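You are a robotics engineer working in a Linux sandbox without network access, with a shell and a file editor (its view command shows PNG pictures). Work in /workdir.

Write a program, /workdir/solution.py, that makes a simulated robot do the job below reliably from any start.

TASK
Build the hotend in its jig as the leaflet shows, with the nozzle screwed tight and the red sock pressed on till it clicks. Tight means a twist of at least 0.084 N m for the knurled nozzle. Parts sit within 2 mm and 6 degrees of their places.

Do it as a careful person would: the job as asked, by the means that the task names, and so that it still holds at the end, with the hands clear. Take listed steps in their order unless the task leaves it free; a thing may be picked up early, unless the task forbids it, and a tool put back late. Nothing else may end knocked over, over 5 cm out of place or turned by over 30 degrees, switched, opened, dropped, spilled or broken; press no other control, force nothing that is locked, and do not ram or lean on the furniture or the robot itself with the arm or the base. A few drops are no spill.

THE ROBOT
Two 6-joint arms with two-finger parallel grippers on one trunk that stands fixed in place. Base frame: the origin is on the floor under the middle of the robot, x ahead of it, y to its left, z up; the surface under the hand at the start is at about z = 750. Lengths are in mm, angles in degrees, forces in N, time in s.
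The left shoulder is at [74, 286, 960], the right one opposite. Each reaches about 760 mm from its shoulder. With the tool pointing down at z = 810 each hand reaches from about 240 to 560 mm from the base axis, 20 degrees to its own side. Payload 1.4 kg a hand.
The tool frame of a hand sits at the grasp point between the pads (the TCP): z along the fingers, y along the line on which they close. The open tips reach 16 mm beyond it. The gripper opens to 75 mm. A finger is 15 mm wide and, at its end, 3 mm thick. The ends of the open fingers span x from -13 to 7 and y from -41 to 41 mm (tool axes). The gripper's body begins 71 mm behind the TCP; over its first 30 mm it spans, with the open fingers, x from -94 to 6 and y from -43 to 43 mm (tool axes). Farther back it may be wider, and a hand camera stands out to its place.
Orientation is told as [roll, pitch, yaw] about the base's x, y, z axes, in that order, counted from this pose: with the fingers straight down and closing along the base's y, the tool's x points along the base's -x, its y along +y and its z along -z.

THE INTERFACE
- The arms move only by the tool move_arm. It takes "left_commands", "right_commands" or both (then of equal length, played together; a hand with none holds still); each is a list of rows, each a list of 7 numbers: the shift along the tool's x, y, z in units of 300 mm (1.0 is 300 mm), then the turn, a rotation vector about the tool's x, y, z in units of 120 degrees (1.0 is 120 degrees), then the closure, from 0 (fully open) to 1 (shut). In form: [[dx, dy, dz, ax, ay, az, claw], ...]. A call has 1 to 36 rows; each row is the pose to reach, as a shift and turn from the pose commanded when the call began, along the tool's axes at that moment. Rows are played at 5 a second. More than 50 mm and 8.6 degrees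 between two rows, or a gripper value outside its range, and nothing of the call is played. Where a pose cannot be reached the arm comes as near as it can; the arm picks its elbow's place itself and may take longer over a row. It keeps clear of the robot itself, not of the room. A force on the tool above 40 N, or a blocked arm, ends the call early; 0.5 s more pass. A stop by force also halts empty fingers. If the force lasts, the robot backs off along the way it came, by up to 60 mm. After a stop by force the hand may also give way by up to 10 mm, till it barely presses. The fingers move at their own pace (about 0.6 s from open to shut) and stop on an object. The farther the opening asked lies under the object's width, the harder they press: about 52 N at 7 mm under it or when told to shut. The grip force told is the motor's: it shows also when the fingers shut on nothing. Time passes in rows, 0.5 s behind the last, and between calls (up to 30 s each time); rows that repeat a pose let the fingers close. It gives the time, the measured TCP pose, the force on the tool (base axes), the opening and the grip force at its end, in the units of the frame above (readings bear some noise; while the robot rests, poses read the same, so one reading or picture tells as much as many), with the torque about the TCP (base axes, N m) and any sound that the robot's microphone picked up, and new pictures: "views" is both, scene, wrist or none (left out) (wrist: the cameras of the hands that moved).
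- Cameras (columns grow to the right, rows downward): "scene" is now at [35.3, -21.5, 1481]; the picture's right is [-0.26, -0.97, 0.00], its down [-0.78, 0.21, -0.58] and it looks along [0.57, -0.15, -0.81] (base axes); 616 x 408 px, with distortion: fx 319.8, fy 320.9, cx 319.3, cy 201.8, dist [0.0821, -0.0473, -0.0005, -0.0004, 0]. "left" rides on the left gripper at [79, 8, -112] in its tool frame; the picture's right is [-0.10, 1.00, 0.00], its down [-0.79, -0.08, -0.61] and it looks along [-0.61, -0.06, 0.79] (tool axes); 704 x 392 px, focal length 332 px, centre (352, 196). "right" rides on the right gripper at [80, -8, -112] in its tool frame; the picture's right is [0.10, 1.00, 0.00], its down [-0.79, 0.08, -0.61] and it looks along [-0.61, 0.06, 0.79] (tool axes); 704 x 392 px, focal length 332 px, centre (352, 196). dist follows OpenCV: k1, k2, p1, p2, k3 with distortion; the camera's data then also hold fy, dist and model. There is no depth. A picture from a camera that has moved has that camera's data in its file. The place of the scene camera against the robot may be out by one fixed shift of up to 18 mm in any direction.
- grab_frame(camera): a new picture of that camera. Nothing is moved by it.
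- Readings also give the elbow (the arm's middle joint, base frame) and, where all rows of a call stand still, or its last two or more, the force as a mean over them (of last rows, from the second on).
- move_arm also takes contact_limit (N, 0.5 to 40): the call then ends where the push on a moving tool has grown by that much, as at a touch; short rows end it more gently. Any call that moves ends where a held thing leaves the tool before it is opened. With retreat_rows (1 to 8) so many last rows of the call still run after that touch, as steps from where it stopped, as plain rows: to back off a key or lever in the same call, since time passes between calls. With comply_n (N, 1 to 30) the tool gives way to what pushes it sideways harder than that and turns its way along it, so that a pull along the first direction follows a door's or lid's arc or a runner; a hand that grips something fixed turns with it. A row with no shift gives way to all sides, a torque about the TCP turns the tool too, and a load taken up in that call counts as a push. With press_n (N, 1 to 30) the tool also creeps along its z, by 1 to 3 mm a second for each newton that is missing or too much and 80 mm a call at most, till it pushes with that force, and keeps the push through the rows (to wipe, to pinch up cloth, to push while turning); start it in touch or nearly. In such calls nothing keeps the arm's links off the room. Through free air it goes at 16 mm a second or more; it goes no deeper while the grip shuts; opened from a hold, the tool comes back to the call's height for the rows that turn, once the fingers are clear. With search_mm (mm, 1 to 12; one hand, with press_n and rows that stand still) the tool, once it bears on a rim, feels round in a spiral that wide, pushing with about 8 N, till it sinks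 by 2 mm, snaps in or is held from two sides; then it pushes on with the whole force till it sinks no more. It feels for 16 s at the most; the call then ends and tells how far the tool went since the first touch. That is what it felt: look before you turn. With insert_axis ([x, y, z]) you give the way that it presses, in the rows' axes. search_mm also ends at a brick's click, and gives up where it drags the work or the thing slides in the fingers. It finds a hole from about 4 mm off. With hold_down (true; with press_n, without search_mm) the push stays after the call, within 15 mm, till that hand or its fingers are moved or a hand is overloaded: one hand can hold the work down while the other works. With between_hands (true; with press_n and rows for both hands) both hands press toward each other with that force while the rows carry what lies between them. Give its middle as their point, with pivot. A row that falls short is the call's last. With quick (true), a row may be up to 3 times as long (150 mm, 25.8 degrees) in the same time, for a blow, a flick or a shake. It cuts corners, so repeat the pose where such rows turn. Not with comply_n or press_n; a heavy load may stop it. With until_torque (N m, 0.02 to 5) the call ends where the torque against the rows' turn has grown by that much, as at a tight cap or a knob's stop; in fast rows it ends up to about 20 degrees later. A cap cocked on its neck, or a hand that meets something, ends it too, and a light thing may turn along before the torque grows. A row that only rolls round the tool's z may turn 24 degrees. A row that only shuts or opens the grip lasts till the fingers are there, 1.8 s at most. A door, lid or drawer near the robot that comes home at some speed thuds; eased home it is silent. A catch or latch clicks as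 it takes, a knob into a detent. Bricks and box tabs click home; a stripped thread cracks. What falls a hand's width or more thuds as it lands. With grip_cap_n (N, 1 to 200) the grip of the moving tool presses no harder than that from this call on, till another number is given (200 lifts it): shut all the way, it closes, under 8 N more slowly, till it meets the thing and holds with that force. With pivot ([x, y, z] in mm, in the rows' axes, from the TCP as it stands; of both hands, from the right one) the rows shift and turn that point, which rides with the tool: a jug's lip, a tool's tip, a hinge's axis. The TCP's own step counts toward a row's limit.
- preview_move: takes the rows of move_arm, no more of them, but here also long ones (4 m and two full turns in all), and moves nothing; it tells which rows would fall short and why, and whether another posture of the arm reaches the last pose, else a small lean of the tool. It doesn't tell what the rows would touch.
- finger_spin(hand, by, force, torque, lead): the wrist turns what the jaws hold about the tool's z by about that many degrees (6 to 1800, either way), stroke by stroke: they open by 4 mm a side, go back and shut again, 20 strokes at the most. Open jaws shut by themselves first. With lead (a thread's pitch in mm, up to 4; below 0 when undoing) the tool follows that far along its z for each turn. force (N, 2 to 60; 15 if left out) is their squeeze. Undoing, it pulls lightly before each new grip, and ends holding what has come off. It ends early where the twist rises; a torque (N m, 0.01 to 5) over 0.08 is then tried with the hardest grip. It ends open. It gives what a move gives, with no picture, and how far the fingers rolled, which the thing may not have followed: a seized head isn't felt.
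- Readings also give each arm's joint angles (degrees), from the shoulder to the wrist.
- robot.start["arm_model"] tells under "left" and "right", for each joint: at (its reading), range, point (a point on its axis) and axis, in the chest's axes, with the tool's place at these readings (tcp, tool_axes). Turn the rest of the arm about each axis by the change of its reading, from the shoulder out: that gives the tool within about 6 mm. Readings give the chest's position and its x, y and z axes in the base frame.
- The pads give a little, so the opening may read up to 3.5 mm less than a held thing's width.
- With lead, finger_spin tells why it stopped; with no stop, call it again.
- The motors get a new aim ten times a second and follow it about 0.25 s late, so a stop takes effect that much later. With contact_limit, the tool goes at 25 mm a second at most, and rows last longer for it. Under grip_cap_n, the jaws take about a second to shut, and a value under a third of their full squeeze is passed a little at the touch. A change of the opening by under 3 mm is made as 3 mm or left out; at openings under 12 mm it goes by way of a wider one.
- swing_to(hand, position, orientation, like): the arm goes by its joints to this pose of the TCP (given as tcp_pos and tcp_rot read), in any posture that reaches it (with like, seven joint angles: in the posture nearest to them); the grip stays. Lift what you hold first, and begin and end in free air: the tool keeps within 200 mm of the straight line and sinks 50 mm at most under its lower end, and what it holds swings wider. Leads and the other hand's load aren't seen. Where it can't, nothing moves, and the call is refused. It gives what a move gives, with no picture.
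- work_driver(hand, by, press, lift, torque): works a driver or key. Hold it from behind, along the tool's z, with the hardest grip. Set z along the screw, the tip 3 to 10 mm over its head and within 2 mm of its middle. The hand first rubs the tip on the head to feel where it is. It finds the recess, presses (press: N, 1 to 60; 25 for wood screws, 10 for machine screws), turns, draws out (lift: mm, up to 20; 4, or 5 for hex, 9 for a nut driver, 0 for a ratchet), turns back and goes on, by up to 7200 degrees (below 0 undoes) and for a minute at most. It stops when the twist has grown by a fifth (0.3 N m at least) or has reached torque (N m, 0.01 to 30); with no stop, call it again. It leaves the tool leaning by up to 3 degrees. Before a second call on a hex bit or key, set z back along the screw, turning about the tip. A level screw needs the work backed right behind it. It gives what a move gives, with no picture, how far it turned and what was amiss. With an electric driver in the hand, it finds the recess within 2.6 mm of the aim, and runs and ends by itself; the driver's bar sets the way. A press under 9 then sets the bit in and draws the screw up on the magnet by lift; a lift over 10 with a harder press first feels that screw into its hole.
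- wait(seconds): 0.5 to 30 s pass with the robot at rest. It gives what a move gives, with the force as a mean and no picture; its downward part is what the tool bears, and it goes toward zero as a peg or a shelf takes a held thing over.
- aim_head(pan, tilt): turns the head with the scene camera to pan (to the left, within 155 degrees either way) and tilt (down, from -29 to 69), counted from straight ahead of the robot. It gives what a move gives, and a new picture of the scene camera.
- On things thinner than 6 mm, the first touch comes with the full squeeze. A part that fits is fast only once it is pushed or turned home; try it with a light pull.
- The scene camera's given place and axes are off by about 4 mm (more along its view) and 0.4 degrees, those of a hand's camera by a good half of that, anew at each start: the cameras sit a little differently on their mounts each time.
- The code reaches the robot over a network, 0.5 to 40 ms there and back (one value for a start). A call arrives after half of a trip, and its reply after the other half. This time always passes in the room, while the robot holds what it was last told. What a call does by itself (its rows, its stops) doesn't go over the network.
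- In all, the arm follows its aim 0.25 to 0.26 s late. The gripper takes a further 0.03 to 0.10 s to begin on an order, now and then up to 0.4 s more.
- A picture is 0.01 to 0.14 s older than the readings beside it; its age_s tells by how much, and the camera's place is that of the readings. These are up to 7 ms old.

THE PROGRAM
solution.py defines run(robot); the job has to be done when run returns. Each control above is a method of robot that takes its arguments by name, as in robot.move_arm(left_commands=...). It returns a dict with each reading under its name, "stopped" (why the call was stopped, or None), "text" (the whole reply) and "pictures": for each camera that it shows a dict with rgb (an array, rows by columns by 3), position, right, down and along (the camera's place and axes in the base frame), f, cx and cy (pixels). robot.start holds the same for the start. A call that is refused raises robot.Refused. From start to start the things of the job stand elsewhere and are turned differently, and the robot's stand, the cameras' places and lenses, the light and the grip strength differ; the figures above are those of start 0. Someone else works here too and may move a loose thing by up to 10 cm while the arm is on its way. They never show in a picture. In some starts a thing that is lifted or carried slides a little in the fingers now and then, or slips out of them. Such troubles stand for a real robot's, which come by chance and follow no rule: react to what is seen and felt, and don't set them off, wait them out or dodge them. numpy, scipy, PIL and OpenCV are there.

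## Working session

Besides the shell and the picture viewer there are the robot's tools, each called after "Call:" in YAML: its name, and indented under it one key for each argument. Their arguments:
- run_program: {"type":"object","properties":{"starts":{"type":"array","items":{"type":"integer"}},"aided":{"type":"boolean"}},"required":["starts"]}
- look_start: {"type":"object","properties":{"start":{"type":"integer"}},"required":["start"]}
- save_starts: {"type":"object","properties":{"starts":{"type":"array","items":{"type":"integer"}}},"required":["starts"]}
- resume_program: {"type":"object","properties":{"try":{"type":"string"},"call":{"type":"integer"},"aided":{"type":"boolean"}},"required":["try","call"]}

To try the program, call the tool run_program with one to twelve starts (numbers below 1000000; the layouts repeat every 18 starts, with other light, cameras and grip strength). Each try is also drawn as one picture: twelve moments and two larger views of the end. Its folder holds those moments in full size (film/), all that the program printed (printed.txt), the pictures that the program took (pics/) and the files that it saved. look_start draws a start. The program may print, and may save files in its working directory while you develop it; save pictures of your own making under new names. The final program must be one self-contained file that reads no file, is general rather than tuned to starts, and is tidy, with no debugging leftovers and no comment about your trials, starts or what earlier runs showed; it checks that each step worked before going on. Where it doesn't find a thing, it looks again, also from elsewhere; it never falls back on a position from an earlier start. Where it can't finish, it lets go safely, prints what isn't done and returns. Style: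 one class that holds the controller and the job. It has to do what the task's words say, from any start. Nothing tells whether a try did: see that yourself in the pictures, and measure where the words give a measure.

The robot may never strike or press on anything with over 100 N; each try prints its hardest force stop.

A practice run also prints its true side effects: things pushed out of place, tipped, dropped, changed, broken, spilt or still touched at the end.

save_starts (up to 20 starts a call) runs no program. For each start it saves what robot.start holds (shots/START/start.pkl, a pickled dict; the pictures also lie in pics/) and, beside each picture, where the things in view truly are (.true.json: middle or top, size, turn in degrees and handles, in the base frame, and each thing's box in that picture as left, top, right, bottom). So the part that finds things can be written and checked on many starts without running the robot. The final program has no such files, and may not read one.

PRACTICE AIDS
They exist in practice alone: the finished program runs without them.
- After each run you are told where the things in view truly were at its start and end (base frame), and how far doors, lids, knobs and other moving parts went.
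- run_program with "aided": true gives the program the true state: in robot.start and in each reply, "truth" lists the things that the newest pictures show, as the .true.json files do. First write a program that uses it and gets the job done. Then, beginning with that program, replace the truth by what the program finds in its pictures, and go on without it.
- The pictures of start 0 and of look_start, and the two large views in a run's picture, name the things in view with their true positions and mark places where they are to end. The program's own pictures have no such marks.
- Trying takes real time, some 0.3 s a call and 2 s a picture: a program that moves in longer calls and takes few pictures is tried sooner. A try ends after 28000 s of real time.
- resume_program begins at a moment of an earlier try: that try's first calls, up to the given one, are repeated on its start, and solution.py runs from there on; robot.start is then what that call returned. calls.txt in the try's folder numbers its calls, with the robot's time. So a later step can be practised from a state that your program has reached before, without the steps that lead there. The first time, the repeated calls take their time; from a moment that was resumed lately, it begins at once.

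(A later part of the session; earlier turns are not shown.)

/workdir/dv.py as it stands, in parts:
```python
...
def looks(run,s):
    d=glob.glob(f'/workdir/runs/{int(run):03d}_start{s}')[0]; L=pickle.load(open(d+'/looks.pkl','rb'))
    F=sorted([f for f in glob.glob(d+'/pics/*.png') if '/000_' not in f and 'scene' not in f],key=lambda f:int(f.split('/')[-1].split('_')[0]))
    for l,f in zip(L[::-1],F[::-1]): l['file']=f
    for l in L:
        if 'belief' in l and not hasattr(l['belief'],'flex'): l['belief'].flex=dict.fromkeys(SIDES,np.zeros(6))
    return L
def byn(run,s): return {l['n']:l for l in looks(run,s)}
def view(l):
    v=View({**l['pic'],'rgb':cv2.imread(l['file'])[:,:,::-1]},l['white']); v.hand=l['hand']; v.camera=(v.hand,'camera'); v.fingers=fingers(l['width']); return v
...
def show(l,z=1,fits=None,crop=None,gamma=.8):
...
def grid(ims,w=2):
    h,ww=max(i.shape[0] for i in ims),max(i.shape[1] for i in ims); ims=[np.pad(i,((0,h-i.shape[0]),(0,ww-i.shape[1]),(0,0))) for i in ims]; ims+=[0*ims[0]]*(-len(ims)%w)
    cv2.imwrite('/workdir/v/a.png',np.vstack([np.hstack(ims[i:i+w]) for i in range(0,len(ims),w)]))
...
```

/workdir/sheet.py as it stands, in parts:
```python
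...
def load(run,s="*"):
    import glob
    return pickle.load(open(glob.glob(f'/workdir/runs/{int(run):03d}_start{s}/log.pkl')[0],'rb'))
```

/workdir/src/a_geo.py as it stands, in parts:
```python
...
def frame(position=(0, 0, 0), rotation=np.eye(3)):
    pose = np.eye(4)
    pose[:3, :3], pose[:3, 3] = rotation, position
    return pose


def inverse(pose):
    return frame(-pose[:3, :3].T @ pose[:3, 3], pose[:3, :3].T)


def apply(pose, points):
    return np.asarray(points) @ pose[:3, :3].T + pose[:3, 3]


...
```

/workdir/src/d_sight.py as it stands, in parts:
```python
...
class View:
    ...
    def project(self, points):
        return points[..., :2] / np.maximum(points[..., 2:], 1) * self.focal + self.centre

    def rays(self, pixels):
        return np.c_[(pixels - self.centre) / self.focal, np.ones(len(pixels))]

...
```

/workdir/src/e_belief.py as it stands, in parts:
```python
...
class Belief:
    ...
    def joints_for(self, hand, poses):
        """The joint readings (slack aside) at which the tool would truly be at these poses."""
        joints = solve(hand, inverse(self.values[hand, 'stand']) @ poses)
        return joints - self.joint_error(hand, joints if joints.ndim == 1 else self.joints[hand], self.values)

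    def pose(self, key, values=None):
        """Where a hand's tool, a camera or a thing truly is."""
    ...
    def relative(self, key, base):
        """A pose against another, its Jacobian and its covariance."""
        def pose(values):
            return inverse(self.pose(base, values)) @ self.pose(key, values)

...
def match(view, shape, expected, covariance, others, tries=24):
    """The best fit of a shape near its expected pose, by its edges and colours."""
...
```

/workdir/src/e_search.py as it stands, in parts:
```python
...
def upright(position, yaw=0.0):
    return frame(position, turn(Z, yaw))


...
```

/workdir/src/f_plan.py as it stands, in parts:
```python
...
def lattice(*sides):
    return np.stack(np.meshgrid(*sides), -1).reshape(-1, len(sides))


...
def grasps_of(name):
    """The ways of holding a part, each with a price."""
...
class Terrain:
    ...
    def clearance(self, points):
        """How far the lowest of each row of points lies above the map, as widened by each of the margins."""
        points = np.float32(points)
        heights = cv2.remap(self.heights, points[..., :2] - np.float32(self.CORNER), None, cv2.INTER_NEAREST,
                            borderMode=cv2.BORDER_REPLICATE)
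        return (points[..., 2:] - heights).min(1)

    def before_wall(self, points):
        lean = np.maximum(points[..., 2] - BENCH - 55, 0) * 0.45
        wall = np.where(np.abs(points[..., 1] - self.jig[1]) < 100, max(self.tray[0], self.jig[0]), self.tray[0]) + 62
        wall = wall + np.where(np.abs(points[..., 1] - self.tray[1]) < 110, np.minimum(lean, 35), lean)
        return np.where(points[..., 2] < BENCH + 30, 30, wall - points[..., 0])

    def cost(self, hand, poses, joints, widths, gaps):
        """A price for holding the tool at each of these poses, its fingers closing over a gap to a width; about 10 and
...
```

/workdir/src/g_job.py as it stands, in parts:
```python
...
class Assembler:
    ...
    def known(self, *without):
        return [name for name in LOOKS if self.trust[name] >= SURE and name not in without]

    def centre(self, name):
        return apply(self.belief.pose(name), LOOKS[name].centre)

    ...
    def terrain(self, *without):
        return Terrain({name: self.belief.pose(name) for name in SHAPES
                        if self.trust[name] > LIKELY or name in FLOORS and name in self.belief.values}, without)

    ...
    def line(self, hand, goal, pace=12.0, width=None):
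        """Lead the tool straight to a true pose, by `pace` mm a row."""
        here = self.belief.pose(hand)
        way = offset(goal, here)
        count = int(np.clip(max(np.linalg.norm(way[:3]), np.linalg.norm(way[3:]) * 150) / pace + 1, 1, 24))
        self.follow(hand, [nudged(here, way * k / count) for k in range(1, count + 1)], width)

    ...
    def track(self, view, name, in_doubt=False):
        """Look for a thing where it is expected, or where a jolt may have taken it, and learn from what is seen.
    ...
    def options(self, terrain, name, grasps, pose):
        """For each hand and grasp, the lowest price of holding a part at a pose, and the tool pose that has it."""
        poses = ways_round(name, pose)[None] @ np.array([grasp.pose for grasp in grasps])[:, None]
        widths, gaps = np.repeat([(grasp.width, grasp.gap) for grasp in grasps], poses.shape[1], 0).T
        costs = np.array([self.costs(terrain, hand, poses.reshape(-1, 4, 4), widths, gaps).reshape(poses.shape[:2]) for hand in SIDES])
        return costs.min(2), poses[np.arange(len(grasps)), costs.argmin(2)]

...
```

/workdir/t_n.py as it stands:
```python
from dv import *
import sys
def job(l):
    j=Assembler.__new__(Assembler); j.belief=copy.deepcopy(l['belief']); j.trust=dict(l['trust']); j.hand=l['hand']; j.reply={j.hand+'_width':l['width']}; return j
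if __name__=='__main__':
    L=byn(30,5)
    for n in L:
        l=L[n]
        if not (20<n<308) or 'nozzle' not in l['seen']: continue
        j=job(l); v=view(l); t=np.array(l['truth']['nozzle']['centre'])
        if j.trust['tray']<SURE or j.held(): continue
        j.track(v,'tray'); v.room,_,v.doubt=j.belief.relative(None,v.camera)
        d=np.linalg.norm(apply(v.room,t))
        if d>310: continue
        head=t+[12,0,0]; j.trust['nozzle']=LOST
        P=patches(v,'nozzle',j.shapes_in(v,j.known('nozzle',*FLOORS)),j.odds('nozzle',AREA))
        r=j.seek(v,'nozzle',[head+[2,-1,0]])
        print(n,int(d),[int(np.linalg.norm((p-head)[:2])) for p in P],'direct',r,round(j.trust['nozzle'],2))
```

View /workdir/v/a.png

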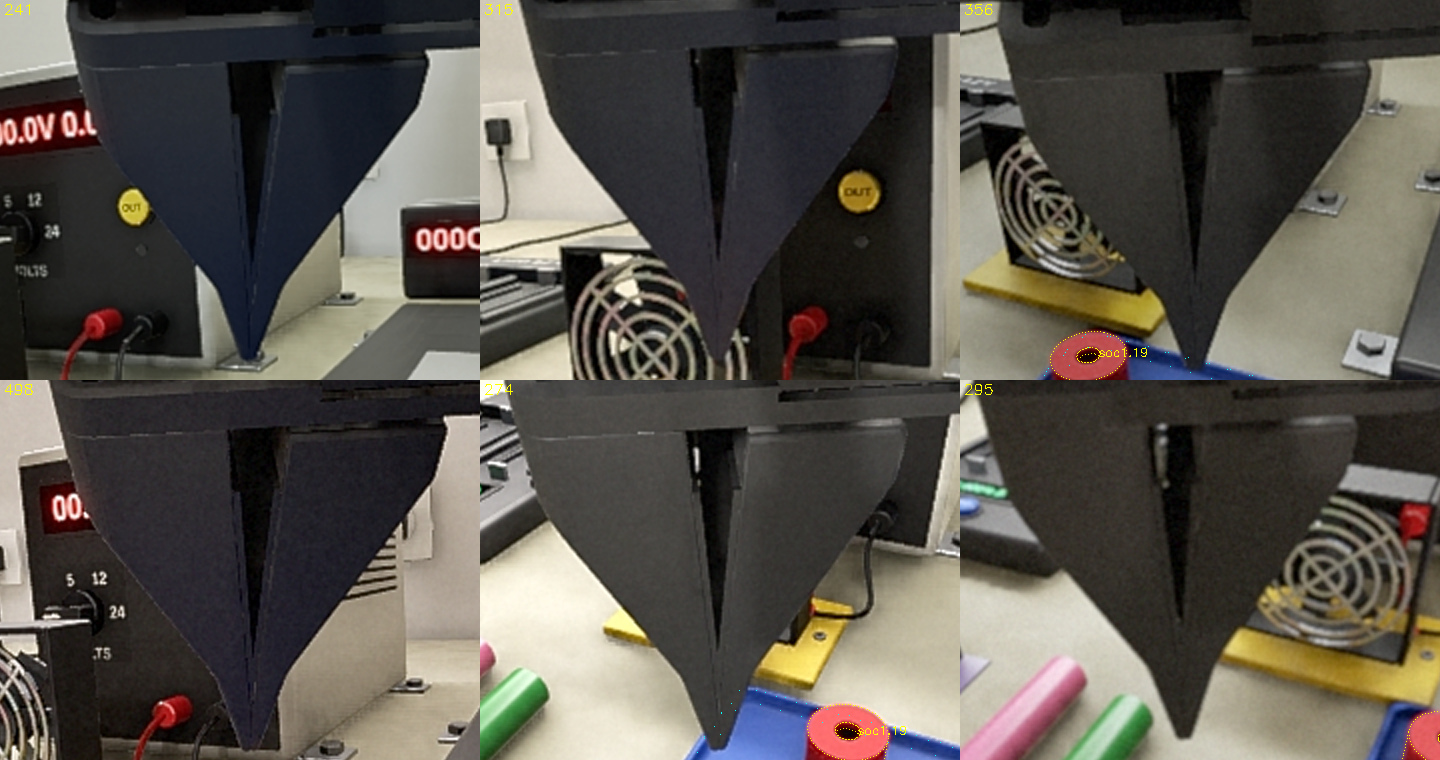

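```bash
cd /workdir; export OPENBLAS_NUM_THREADS=1; cat > t_p2.py <<'E'
from t_n import *
import re
e=lambda T:Rotation.from_matrix(T[:3,:3]@DOWN).as_euler('ZYX',degrees=True).round()
name='nozzle'; ims=[]
def state(run,st):
    txt=open(f'runs/{int(run):03d}_start{st}/log.txt').read().split('\n'); k=next(i for i,l in enumerate(txt) if l.startswith('PLAN '+name))
    n=next(int(m.group(1)) for l in txt[k::-1] if (m:=re.match(r'\s*#(\d+)',l))); L=looks(run,st); i=next(i for i,l in enumerate(L) if l['n']>n)
    j=job(L[i]); j.take_anew=False; j.fumbles=[]; return j,L[i-1]
if __name__=='__main__':
  for run,st in zip(sys.argv[1::2],sys.argv[2::2]):
    j,l=state(run,st); P=l['belief'].relative(name,(l['hand'],'camera'))[0]; u=np.array([704,392])-view(l).project(apply(P,[0,0,22]))
    x0,y0=np.clip(u[0]-80,0,544),np.clip(u[1]-60,0,272); ims.append(show(l,3,crop=(x0,y0,x0+160,y0+120)))
    T=inverse(j.belief.pose('tray'))@j.belief.pose(name); print(st,'in tray: stem end',T[:3,3].round(1),'knurl',apply(T,[0,0,34.3]).round(1),'tray',j.centre('tray'),l['truth']['nozzle']['centre'])
    ter=j.terrain(name); G=grasps_of(name); c,takes=j.options(ter,name,G,j.belief.pose(name)); seen=set()
    for s,k in zip(*np.unravel_index(np.argsort((c+[g.cost for g in G]).ravel()),c.shape)):
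        key=(G[k].width,)
        if key in seen: continue
        seen.add(key); h=list(SIDES)[s]; Tk=takes[s,k]; q=j.belief.joints_for(h,Tk)
        tips=apply(Tk,SWEEP+np.outer((G[k].width+G[k].gap*SWEEP_OPEN)*np.sign(SWEEP[:,1])/2,Y))
        print('  ',h,round(c[s,k],1),f'w{G[k].width}+{G[k].gap}',e(Tk),'clear',ter.clearance(tips[None])[0],'wall',ter.before_wall(np.r_[tips,apply(Tk,BODY)]).min().round(),'terrain',ter.cost(h,Tk[None],q[None],np.array([G[k].width]),np.array([G[k].gap])),'J',np.degrees(q).round())
  grid(ims,3)
E
python3 t_p2.py 31 50 30 5 31 42
```

```text
50 in tray: stem end [-49.4  36.1  14.7] knurl [-49.1  69.5   7.1] tray [423.31 157.36 754.9 ] [485.0, 204.0, 760.0]
   left 0.8 w5.2+12 [  4. -37.  -5.] clear [ 1.27  1.27  1.27 -2.22] wall 14.0 terrain [0.01] J [ 16.  28. 130. -18.  99.  15.]
   left 16.3 w12.6+6 [  5. -42.  -5.] clear [-0.86 -1.19 -3.52 -5.86] wall -12.0 terrain [15.28] J [ 16.  32. 127. -25. 100.  14.]
5 in tray: stem end [-146.3   36.6   13.4] knurl [-166.7   64.1   11.5] tray [428.89 -52.68 754.8 ] [479.0, 109.0, 762.0]
   left 6.2 w12.6+6 [ 46. -46. -11.] clear [ 2.22  2.22  0.45 -0.33] wall -7.0 terrain [4.61] J [ 34.  42. 106.   8. 132.  71.]
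   left 8.5 w5.2+12 [ 44. -36.  -9.] clear [ 0.12 -2.27 -4.65 -5.58] wall 1.0 terrain [7.34] J [ 32.  41. 103.  15. 122.  71.]
42 in tray: stem end [-169.2   60.9    4.3] knurl [-139.1   77.     8. ] tray [423.56  48.74 754.86] [496.0, 203.0, 756.0]
   left 27.1 w5.2+6 [-67. -15.  25.] clear [-2.37 -2.76 -3.73 -6.17] wall -11.0 terrain [22.54] J [ 17.  37. 114.   1.  96. -46.]
   left 38.7 w12.6+6 [-72. -35.  18.] clear [-7.76 -7.76 -7.76 -7.76] wall -25.0 terrain [36.49] J [ 10.  37. 117.  -7.  70. -49.]
```

View /workdir/v/a.png

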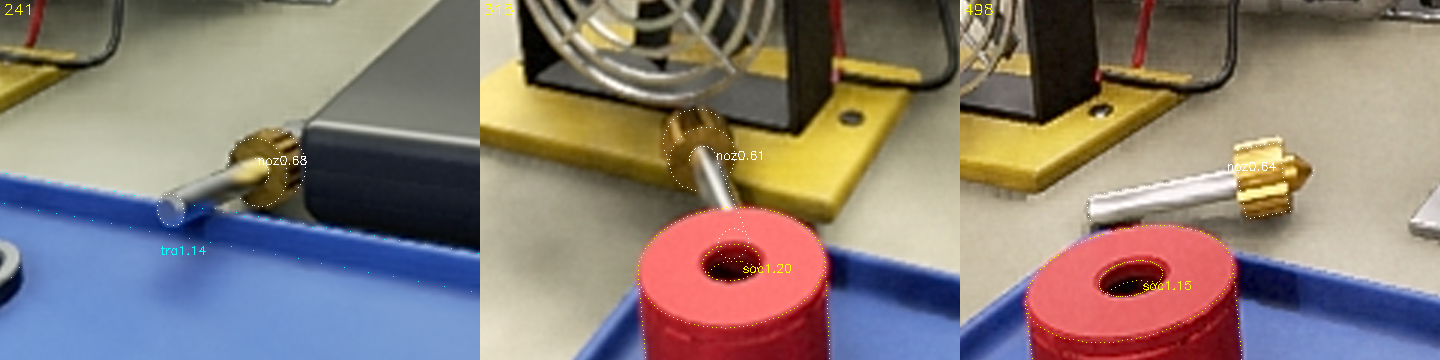

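```bash
cd /workdir; python3 - <<'E'
import json,glob,numpy as np,collections
R=collections.defaultdict(list)
for s in range(18):
    T={}
    for f in glob.glob(f'shots/{s}/pics/*.true.json')+glob.glob(f'shots/{s}/*.true.json'):
        d=json.load(open(f))
        for t in (d if isinstance(d,list) else d.get('things',d.get('truth'))): T[t['name']]=t
    if 'leaflet' not in T: print(s,'no leaflet',list(T)); continue
    L=np.array(T['leaflet']['centre'][:2]+[0])
    for n,t in T.items():
        if 'centre' in t: R[n].append((np.array(t['centre'])-L-[-147,270,0],t.get('size'),t.get('yaw')))
for n,v in R.items():
    c=np.array([a[0] for a in v]); print(f'{n:34s}',len(v),c.mean(0).round(),'+-',np.ptp(c,axis=0).round()/2,v[0][1],v[0][2])
E
export OPENBLAS_NUM_THREADS=1; python3 - <<'E'
from dv import *
L=byn(31,42); print(list(L)[:14]); grid([show(L[n],fits=[]) for n in list(L)[3:10] if L[n]['width']<5 and n not in(7,17)][:4])
E
```

```text
hotend jig                         18 [ -17. -265.  772.] +- [31.5 38.   0. ] [90.0, 70.0, 45.0] -83.0
finned cooler                      18 [  -6. -134.  777.] +- [54.5 64.5  6. ] [36.0, 30.0, 48.0] -74.0
fan shroud                         18 [ -3. -65. 767.] +- [20.5 15.   0. ] [37.0, 42.0, 27.0] -86.0
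small fan                          18 [ -1.  -6. 769.] +- [9.  3.5 0. ] [30.0, 10.0, 30.0] -86.0
insulator ring                     18 [-17.  44. 759.] +- [10.  3.  0.] [18.0, 18.0, 10.0] -86.0
heater core                        18 [  5.  93. 761.] +- [57.  66.5  2. ] [20.0, 20.0, 16.0] 80.0
knurled nozzle                     18 [-18. 100. 762.] +- [84.5 55.  10. ] [13.0, 13.0, 44.0] -86.0
silicone sock                      18 [ 13. 133. 765.] +- [22.  32.5  2. ] [26.0, 26.0, 22.0] -86.0
battery cell                       18 [-17. 243. 759.] +- [ 5.  17.5  0. ] [65.0, 18.0, 17.0] 0.0
hotend tray                        18 [ -1.  -1. 763.] +- [9.  3.5 0. ] [320.0, 96.0, 26.0] -86.0
test fan                           6 [ 90. 185. 792.] +- [0. 0. 0.] None None
leaflet                            18 [ 147. -270.  919.] +- [0. 0. 0.] [420.0, 143.0, 338.0] -90.0
pasted board                       15 [ -4. 345. 756.] +- [0. 0. 0.] [70.0, 50.0, 12.0] -86.0
rough bracket                      14 [ -9. 465. 771.] +- [0. 0. 0.] [45.0, 30.0, 42.0] -90.0
reflow hot plate start button      10 [ 23. 520. 778.] +- [0. 0. 0.] None None
cell charger test button           11 [101. 385. 775.] +- [0. 0. 0.] None None
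insert press knob                  3 [187. -25. 980.] +- [0. 0. 0.] None None
bench power supply output button   3 [176. 143. 835.] +- [0. 0. 0.] None None
bench power supply volts dial      2 [170. 217. 825.] +- [0. 0. 0.] None None
soldering iron cord                4 [  77. -433.  756.] +- [0. 0. 0.] None None
soldering iron                     1 [  96. -495.  789.] +- [0. 0. 0.] [18.0, 200.0, 18.0] -90.0
[3, 5, 7, 11, 13, 15, 17, 21, 25, 30, 34, 39, 43, 46]
```

View /workdir/v/a.png

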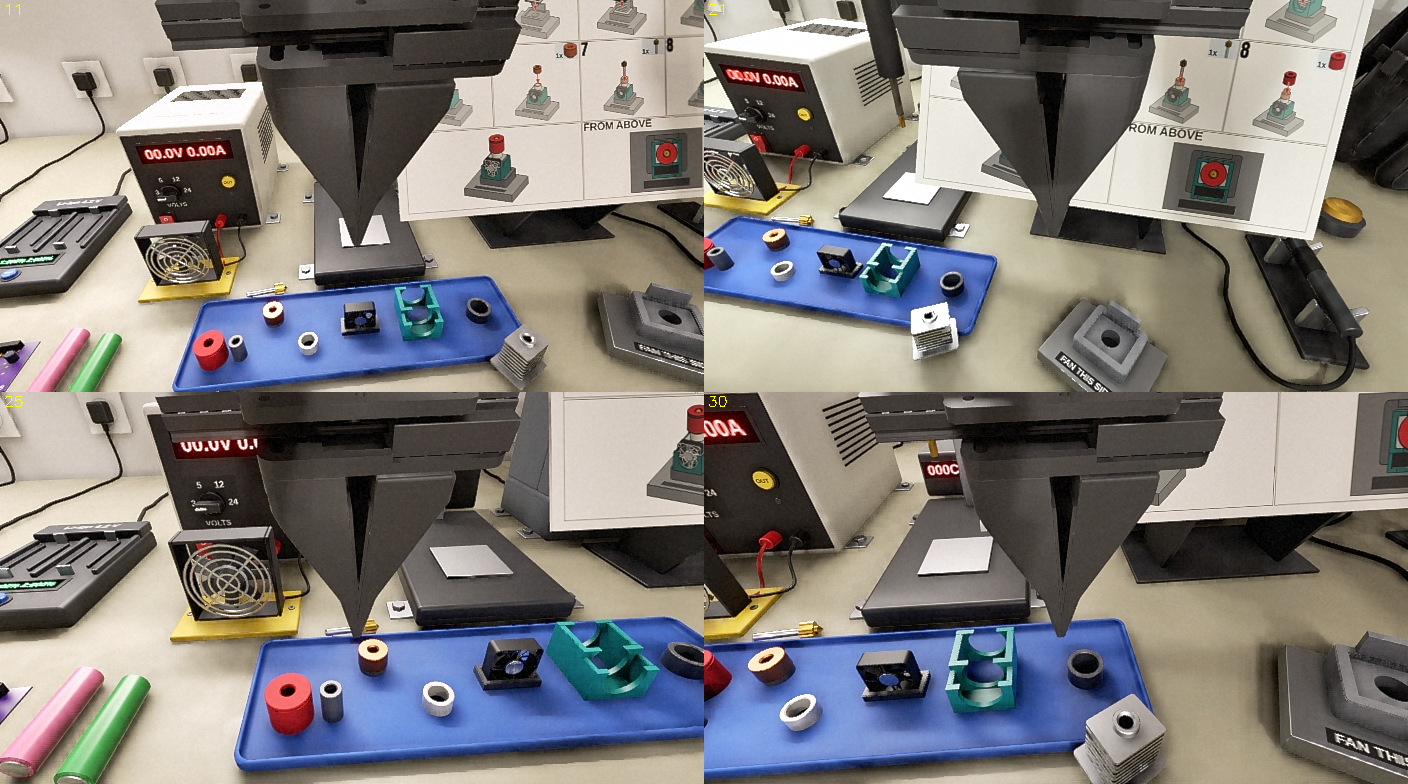

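```bash
cd /workdir; export OPENBLAS_NUM_THREADS=1; cat > t_g.py <<'E'
"rear gear: overlay boxes on logged views"
from t_n import *
def nominal(run,st):
    import json
    for f in glob.glob(f'shots/{int(st)%18}/*scene.true.json')+glob.glob(f'shots/{int(st)%18}/pics/*scene.true.json'):
        d=json.load(open(f))
        for t in (d if isinstance(d,list) else d.get('things',d.get('truth'))):
            if t['name']=='leaflet': return np.array([t['centre'][0]-147,t['centre'][1]+270,750])
def cam(l,nom):
    "nominal frame -> camera, via the tray's truth"
    t=l['truth']['tray']; j=job(l); v=view(l); j.track(v,'tray')
    for k in j.known(*FLOORS): j.track(v,k)
    P=j.belief.relative('tray',v.camera)[0]; T=j.belief.pose('tray'); yaw=np.degrees(np.arctan2(T[1,0],T[0,0]))
    return v,P@inverse(upright([*t['centre'][:2],750],t['yaw']))@frame(nom)
def zoomed(l,v,C,boxes,crop,z):
    im=show(l,z,fits=[])
    for b in boxes:
        c=lattice(b[0:2],b[2:4],b[4:6]); u=(v.size-.5-v.project(apply(C,c)))*z
        for a in range(8):
            for k in range(a):
                if (c[a]!=c[k]).sum()==1: cv2.line(im,np.int32(u[a]),np.int32(u[k]),(0,255,0),1)
    return np.ascontiguousarray(im[crop[1]*z:crop[3]*z,crop[0]*z:crop[2]*z])
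def hit(v,C,u,z):
    I=inverse(C); d=I[:3,:3]@v.rays(np.array([v.size-.5-np.array(u)]))[0]; return I[:3,3]+d*(z-I[2,3])/d[2]
if __name__=='__main__':
    L=byn(31,42); nom=nominal(31,42); v,C=cam(L[25],nom); print(inverse(C)[:3,3])
    for n,u,z in (('base FL',(170,249),0),('base FR',(296,243),0),('base FL top',(170,245),4),('frame FL',(188,228),4),('frame FR',(279,225),4),('press FL',(417,233),0),('press FR',(574,225),0),('bracket',(388,226),0)): print(n,hit(v,C,u,z))
    v2,C2=cam(L[21],nom)
    B=[(70,115,150,225,0,4),(80,100,155,215,4,64),(62,230,-75,25,0,15),(95,110,-32,-18,110,300)]
    grid([zoomed(L[25],v,C,B,(150,100,620,270),3),zoomed(L[21],v2,C2,B,(0,60,470,260),3)],1)
E
python3 t_g.py
```

```text
[-148.73   97.66  174.35]
base FL [ 66.49 240.44   0.  ]
base FR [ 63.93 137.9    0.  ]
base FL top [ 66.63 239.22   4.  ]
frame FL [ 88.57 232.71   4.  ]
frame FR [ 84.72 153.83   4.  ]
press FL [66.94 37.69  0.  ]
press FR [ 64.37 -94.2    0.  ]
bracket [78.93 60.18  0.  ]
```

View /workdir/v/a.png

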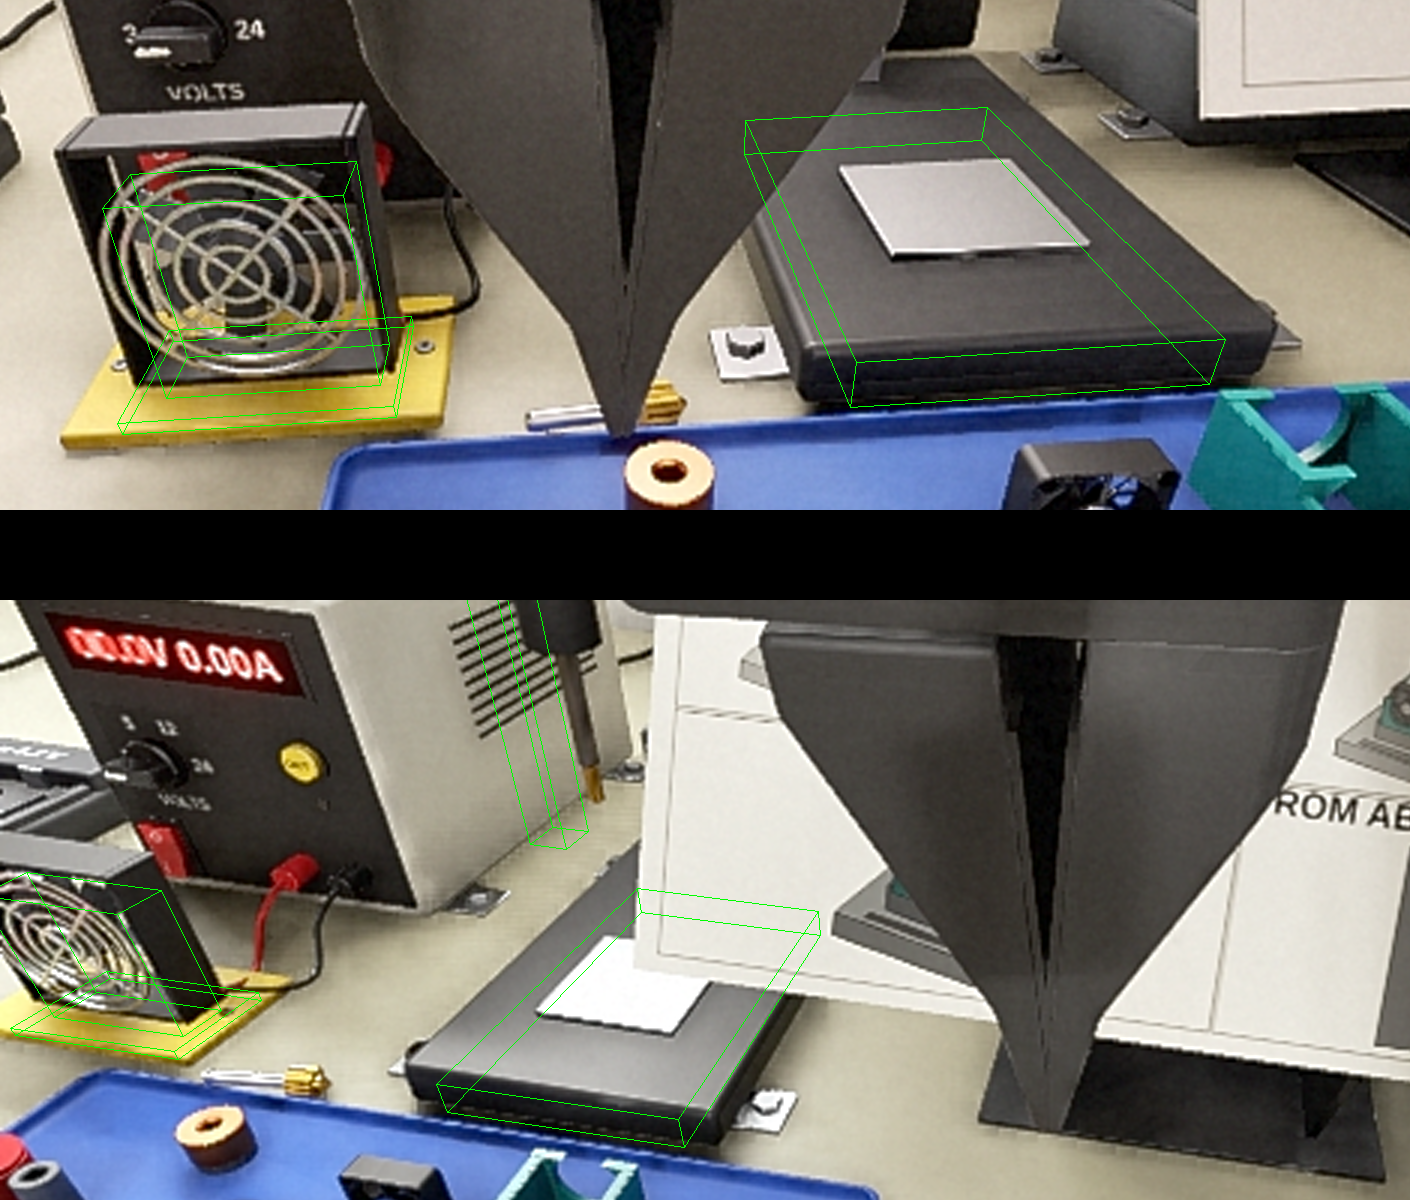

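```bash
cd /workdir; export OPENBLAS_NUM_THREADS=1; cat > t_g2.py <<'E'
from t_g import *
import json
B=[(65,135,135,235,0,4),(87,113,145,225,4,84),(65,300,-90,40,0,20),(77,103,40,62,0,7),(77,103,-112,-90,0,7),(125,155,-40,-10,100,330),(180,380,120,250,0,150),(76,77,-480,-60,70,71),(217,218,-480,-60,337,338)]
ims=[]
for st,n,crop in ((42,11,(60,40,560,320)),(48,21,(0,0,500,280)),(46,25,(100,0,600,280))):
    L=byn(31,st); n=min(L,key=lambda k:abs(k-n)); nom=nominal(31,st); v,C=cam(L[n],nom); ims.append(cv2.resize(zoomed(L[n],v,C,B,crop,2),None,fx=.75,fy=.75,interpolation=cv2.INTER_AREA))
p=pickle.load(open('shots/2/start.pkl','rb'))['pictures']['scene']; nom=nominal(0,2); C=inverse(frame(p['position'],np.array([p['right'],p['down'],p['along']]).T))@frame(nom)
z=3; im=cv2.resize(np.ascontiguousarray(p['rgb'][:,:,::-1]),None,fx=z,fy=z,interpolation=cv2.INTER_CUBIC)
for b in B:
    c=lattice(b[0:2],b[2:4],b[4:6]).astype(float); u=cv2.projectPoints(apply(C,c),np.zeros(3),np.zeros(3),np.array([[p['f'],0,p['cx']],[0,p.get('fy',p['f']),p['cy']],[0,0,1.]]),np.array(p.get('dist',[0]*5),float))[0][:,0]*z
    for a in range(8):
        for k in range(a):
            if (c[a]!=c[k]).sum()==1: cv2.line(im,np.int32(u[a]),np.int32(u[k]),(0,255,0),1)
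ims.append(im[0:600,400:1150]); grid(ims,2)
E
python3 t_g2.py
```

```text
Traceback (most recent call last):
  File "/workdir/t_g2.py", line 6, in <module>
    L=byn(31,st); n=min(L,key=lambda k:abs(k-n)); nom=nominal(31,st); v,C=cam(L[n],nom); ims.append(cv2.resize(zoomed(L[n],v,C,B,crop,2),None,fx=.75,fy=.75,interpolation=cv2.INTER_AREA))
                                                                          ~~~^^^^^^^^^^
  File "/workdir/t_g.py", line 11, in cam
    t=l['truth']['tray']; j=job(l); v=view(l); j.track(v,'tray')
                                               ~~~~~~~^^^^^^^^^^
  File "/workdir/src/g_job.py", line 287, in track
    (drift, jolt), steady = self.unrest(name), name in self.seated() and not in_doubt
                            ~~~~~~~~~~~^^^^^^
  File "/workdir/src/g_job.py", line 252, in unrest
    parent, value = self.belief.parents[name], self.belief.values[name]
                    ~~~~~~~~~~~~~~~~~~~^^^^^^
KeyError: 'tray'
```

View /workdir/v/a.png

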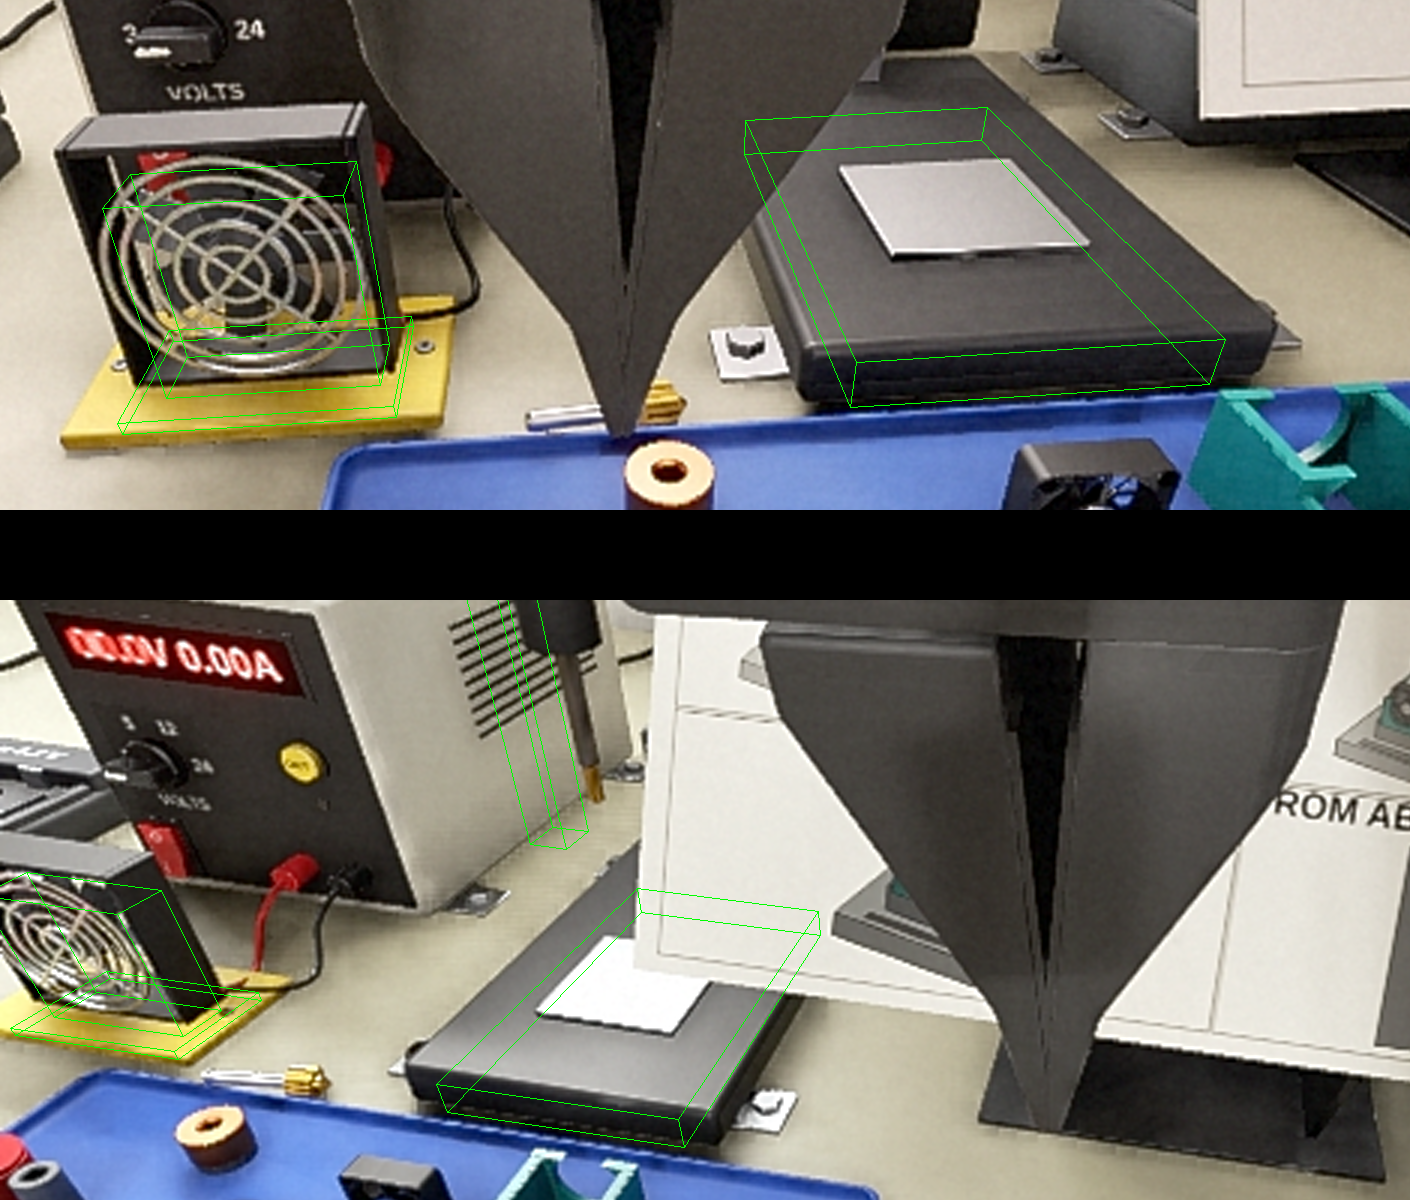

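```bash
cd /workdir; export OPENBLAS_NUM_THREADS=1; sed -i 's/((42,11,(60,40,560,320)),(48,21,(0,0,500,280)),(46,25,(100,0,600,280)))/((42,21,(0,0,500,280)),(48,25,(100,0,600,280)),(38,170,(0,0,500,280)))/' t_g2.py; python3 t_g2.py && echo drawn
```

```text
drawn
```

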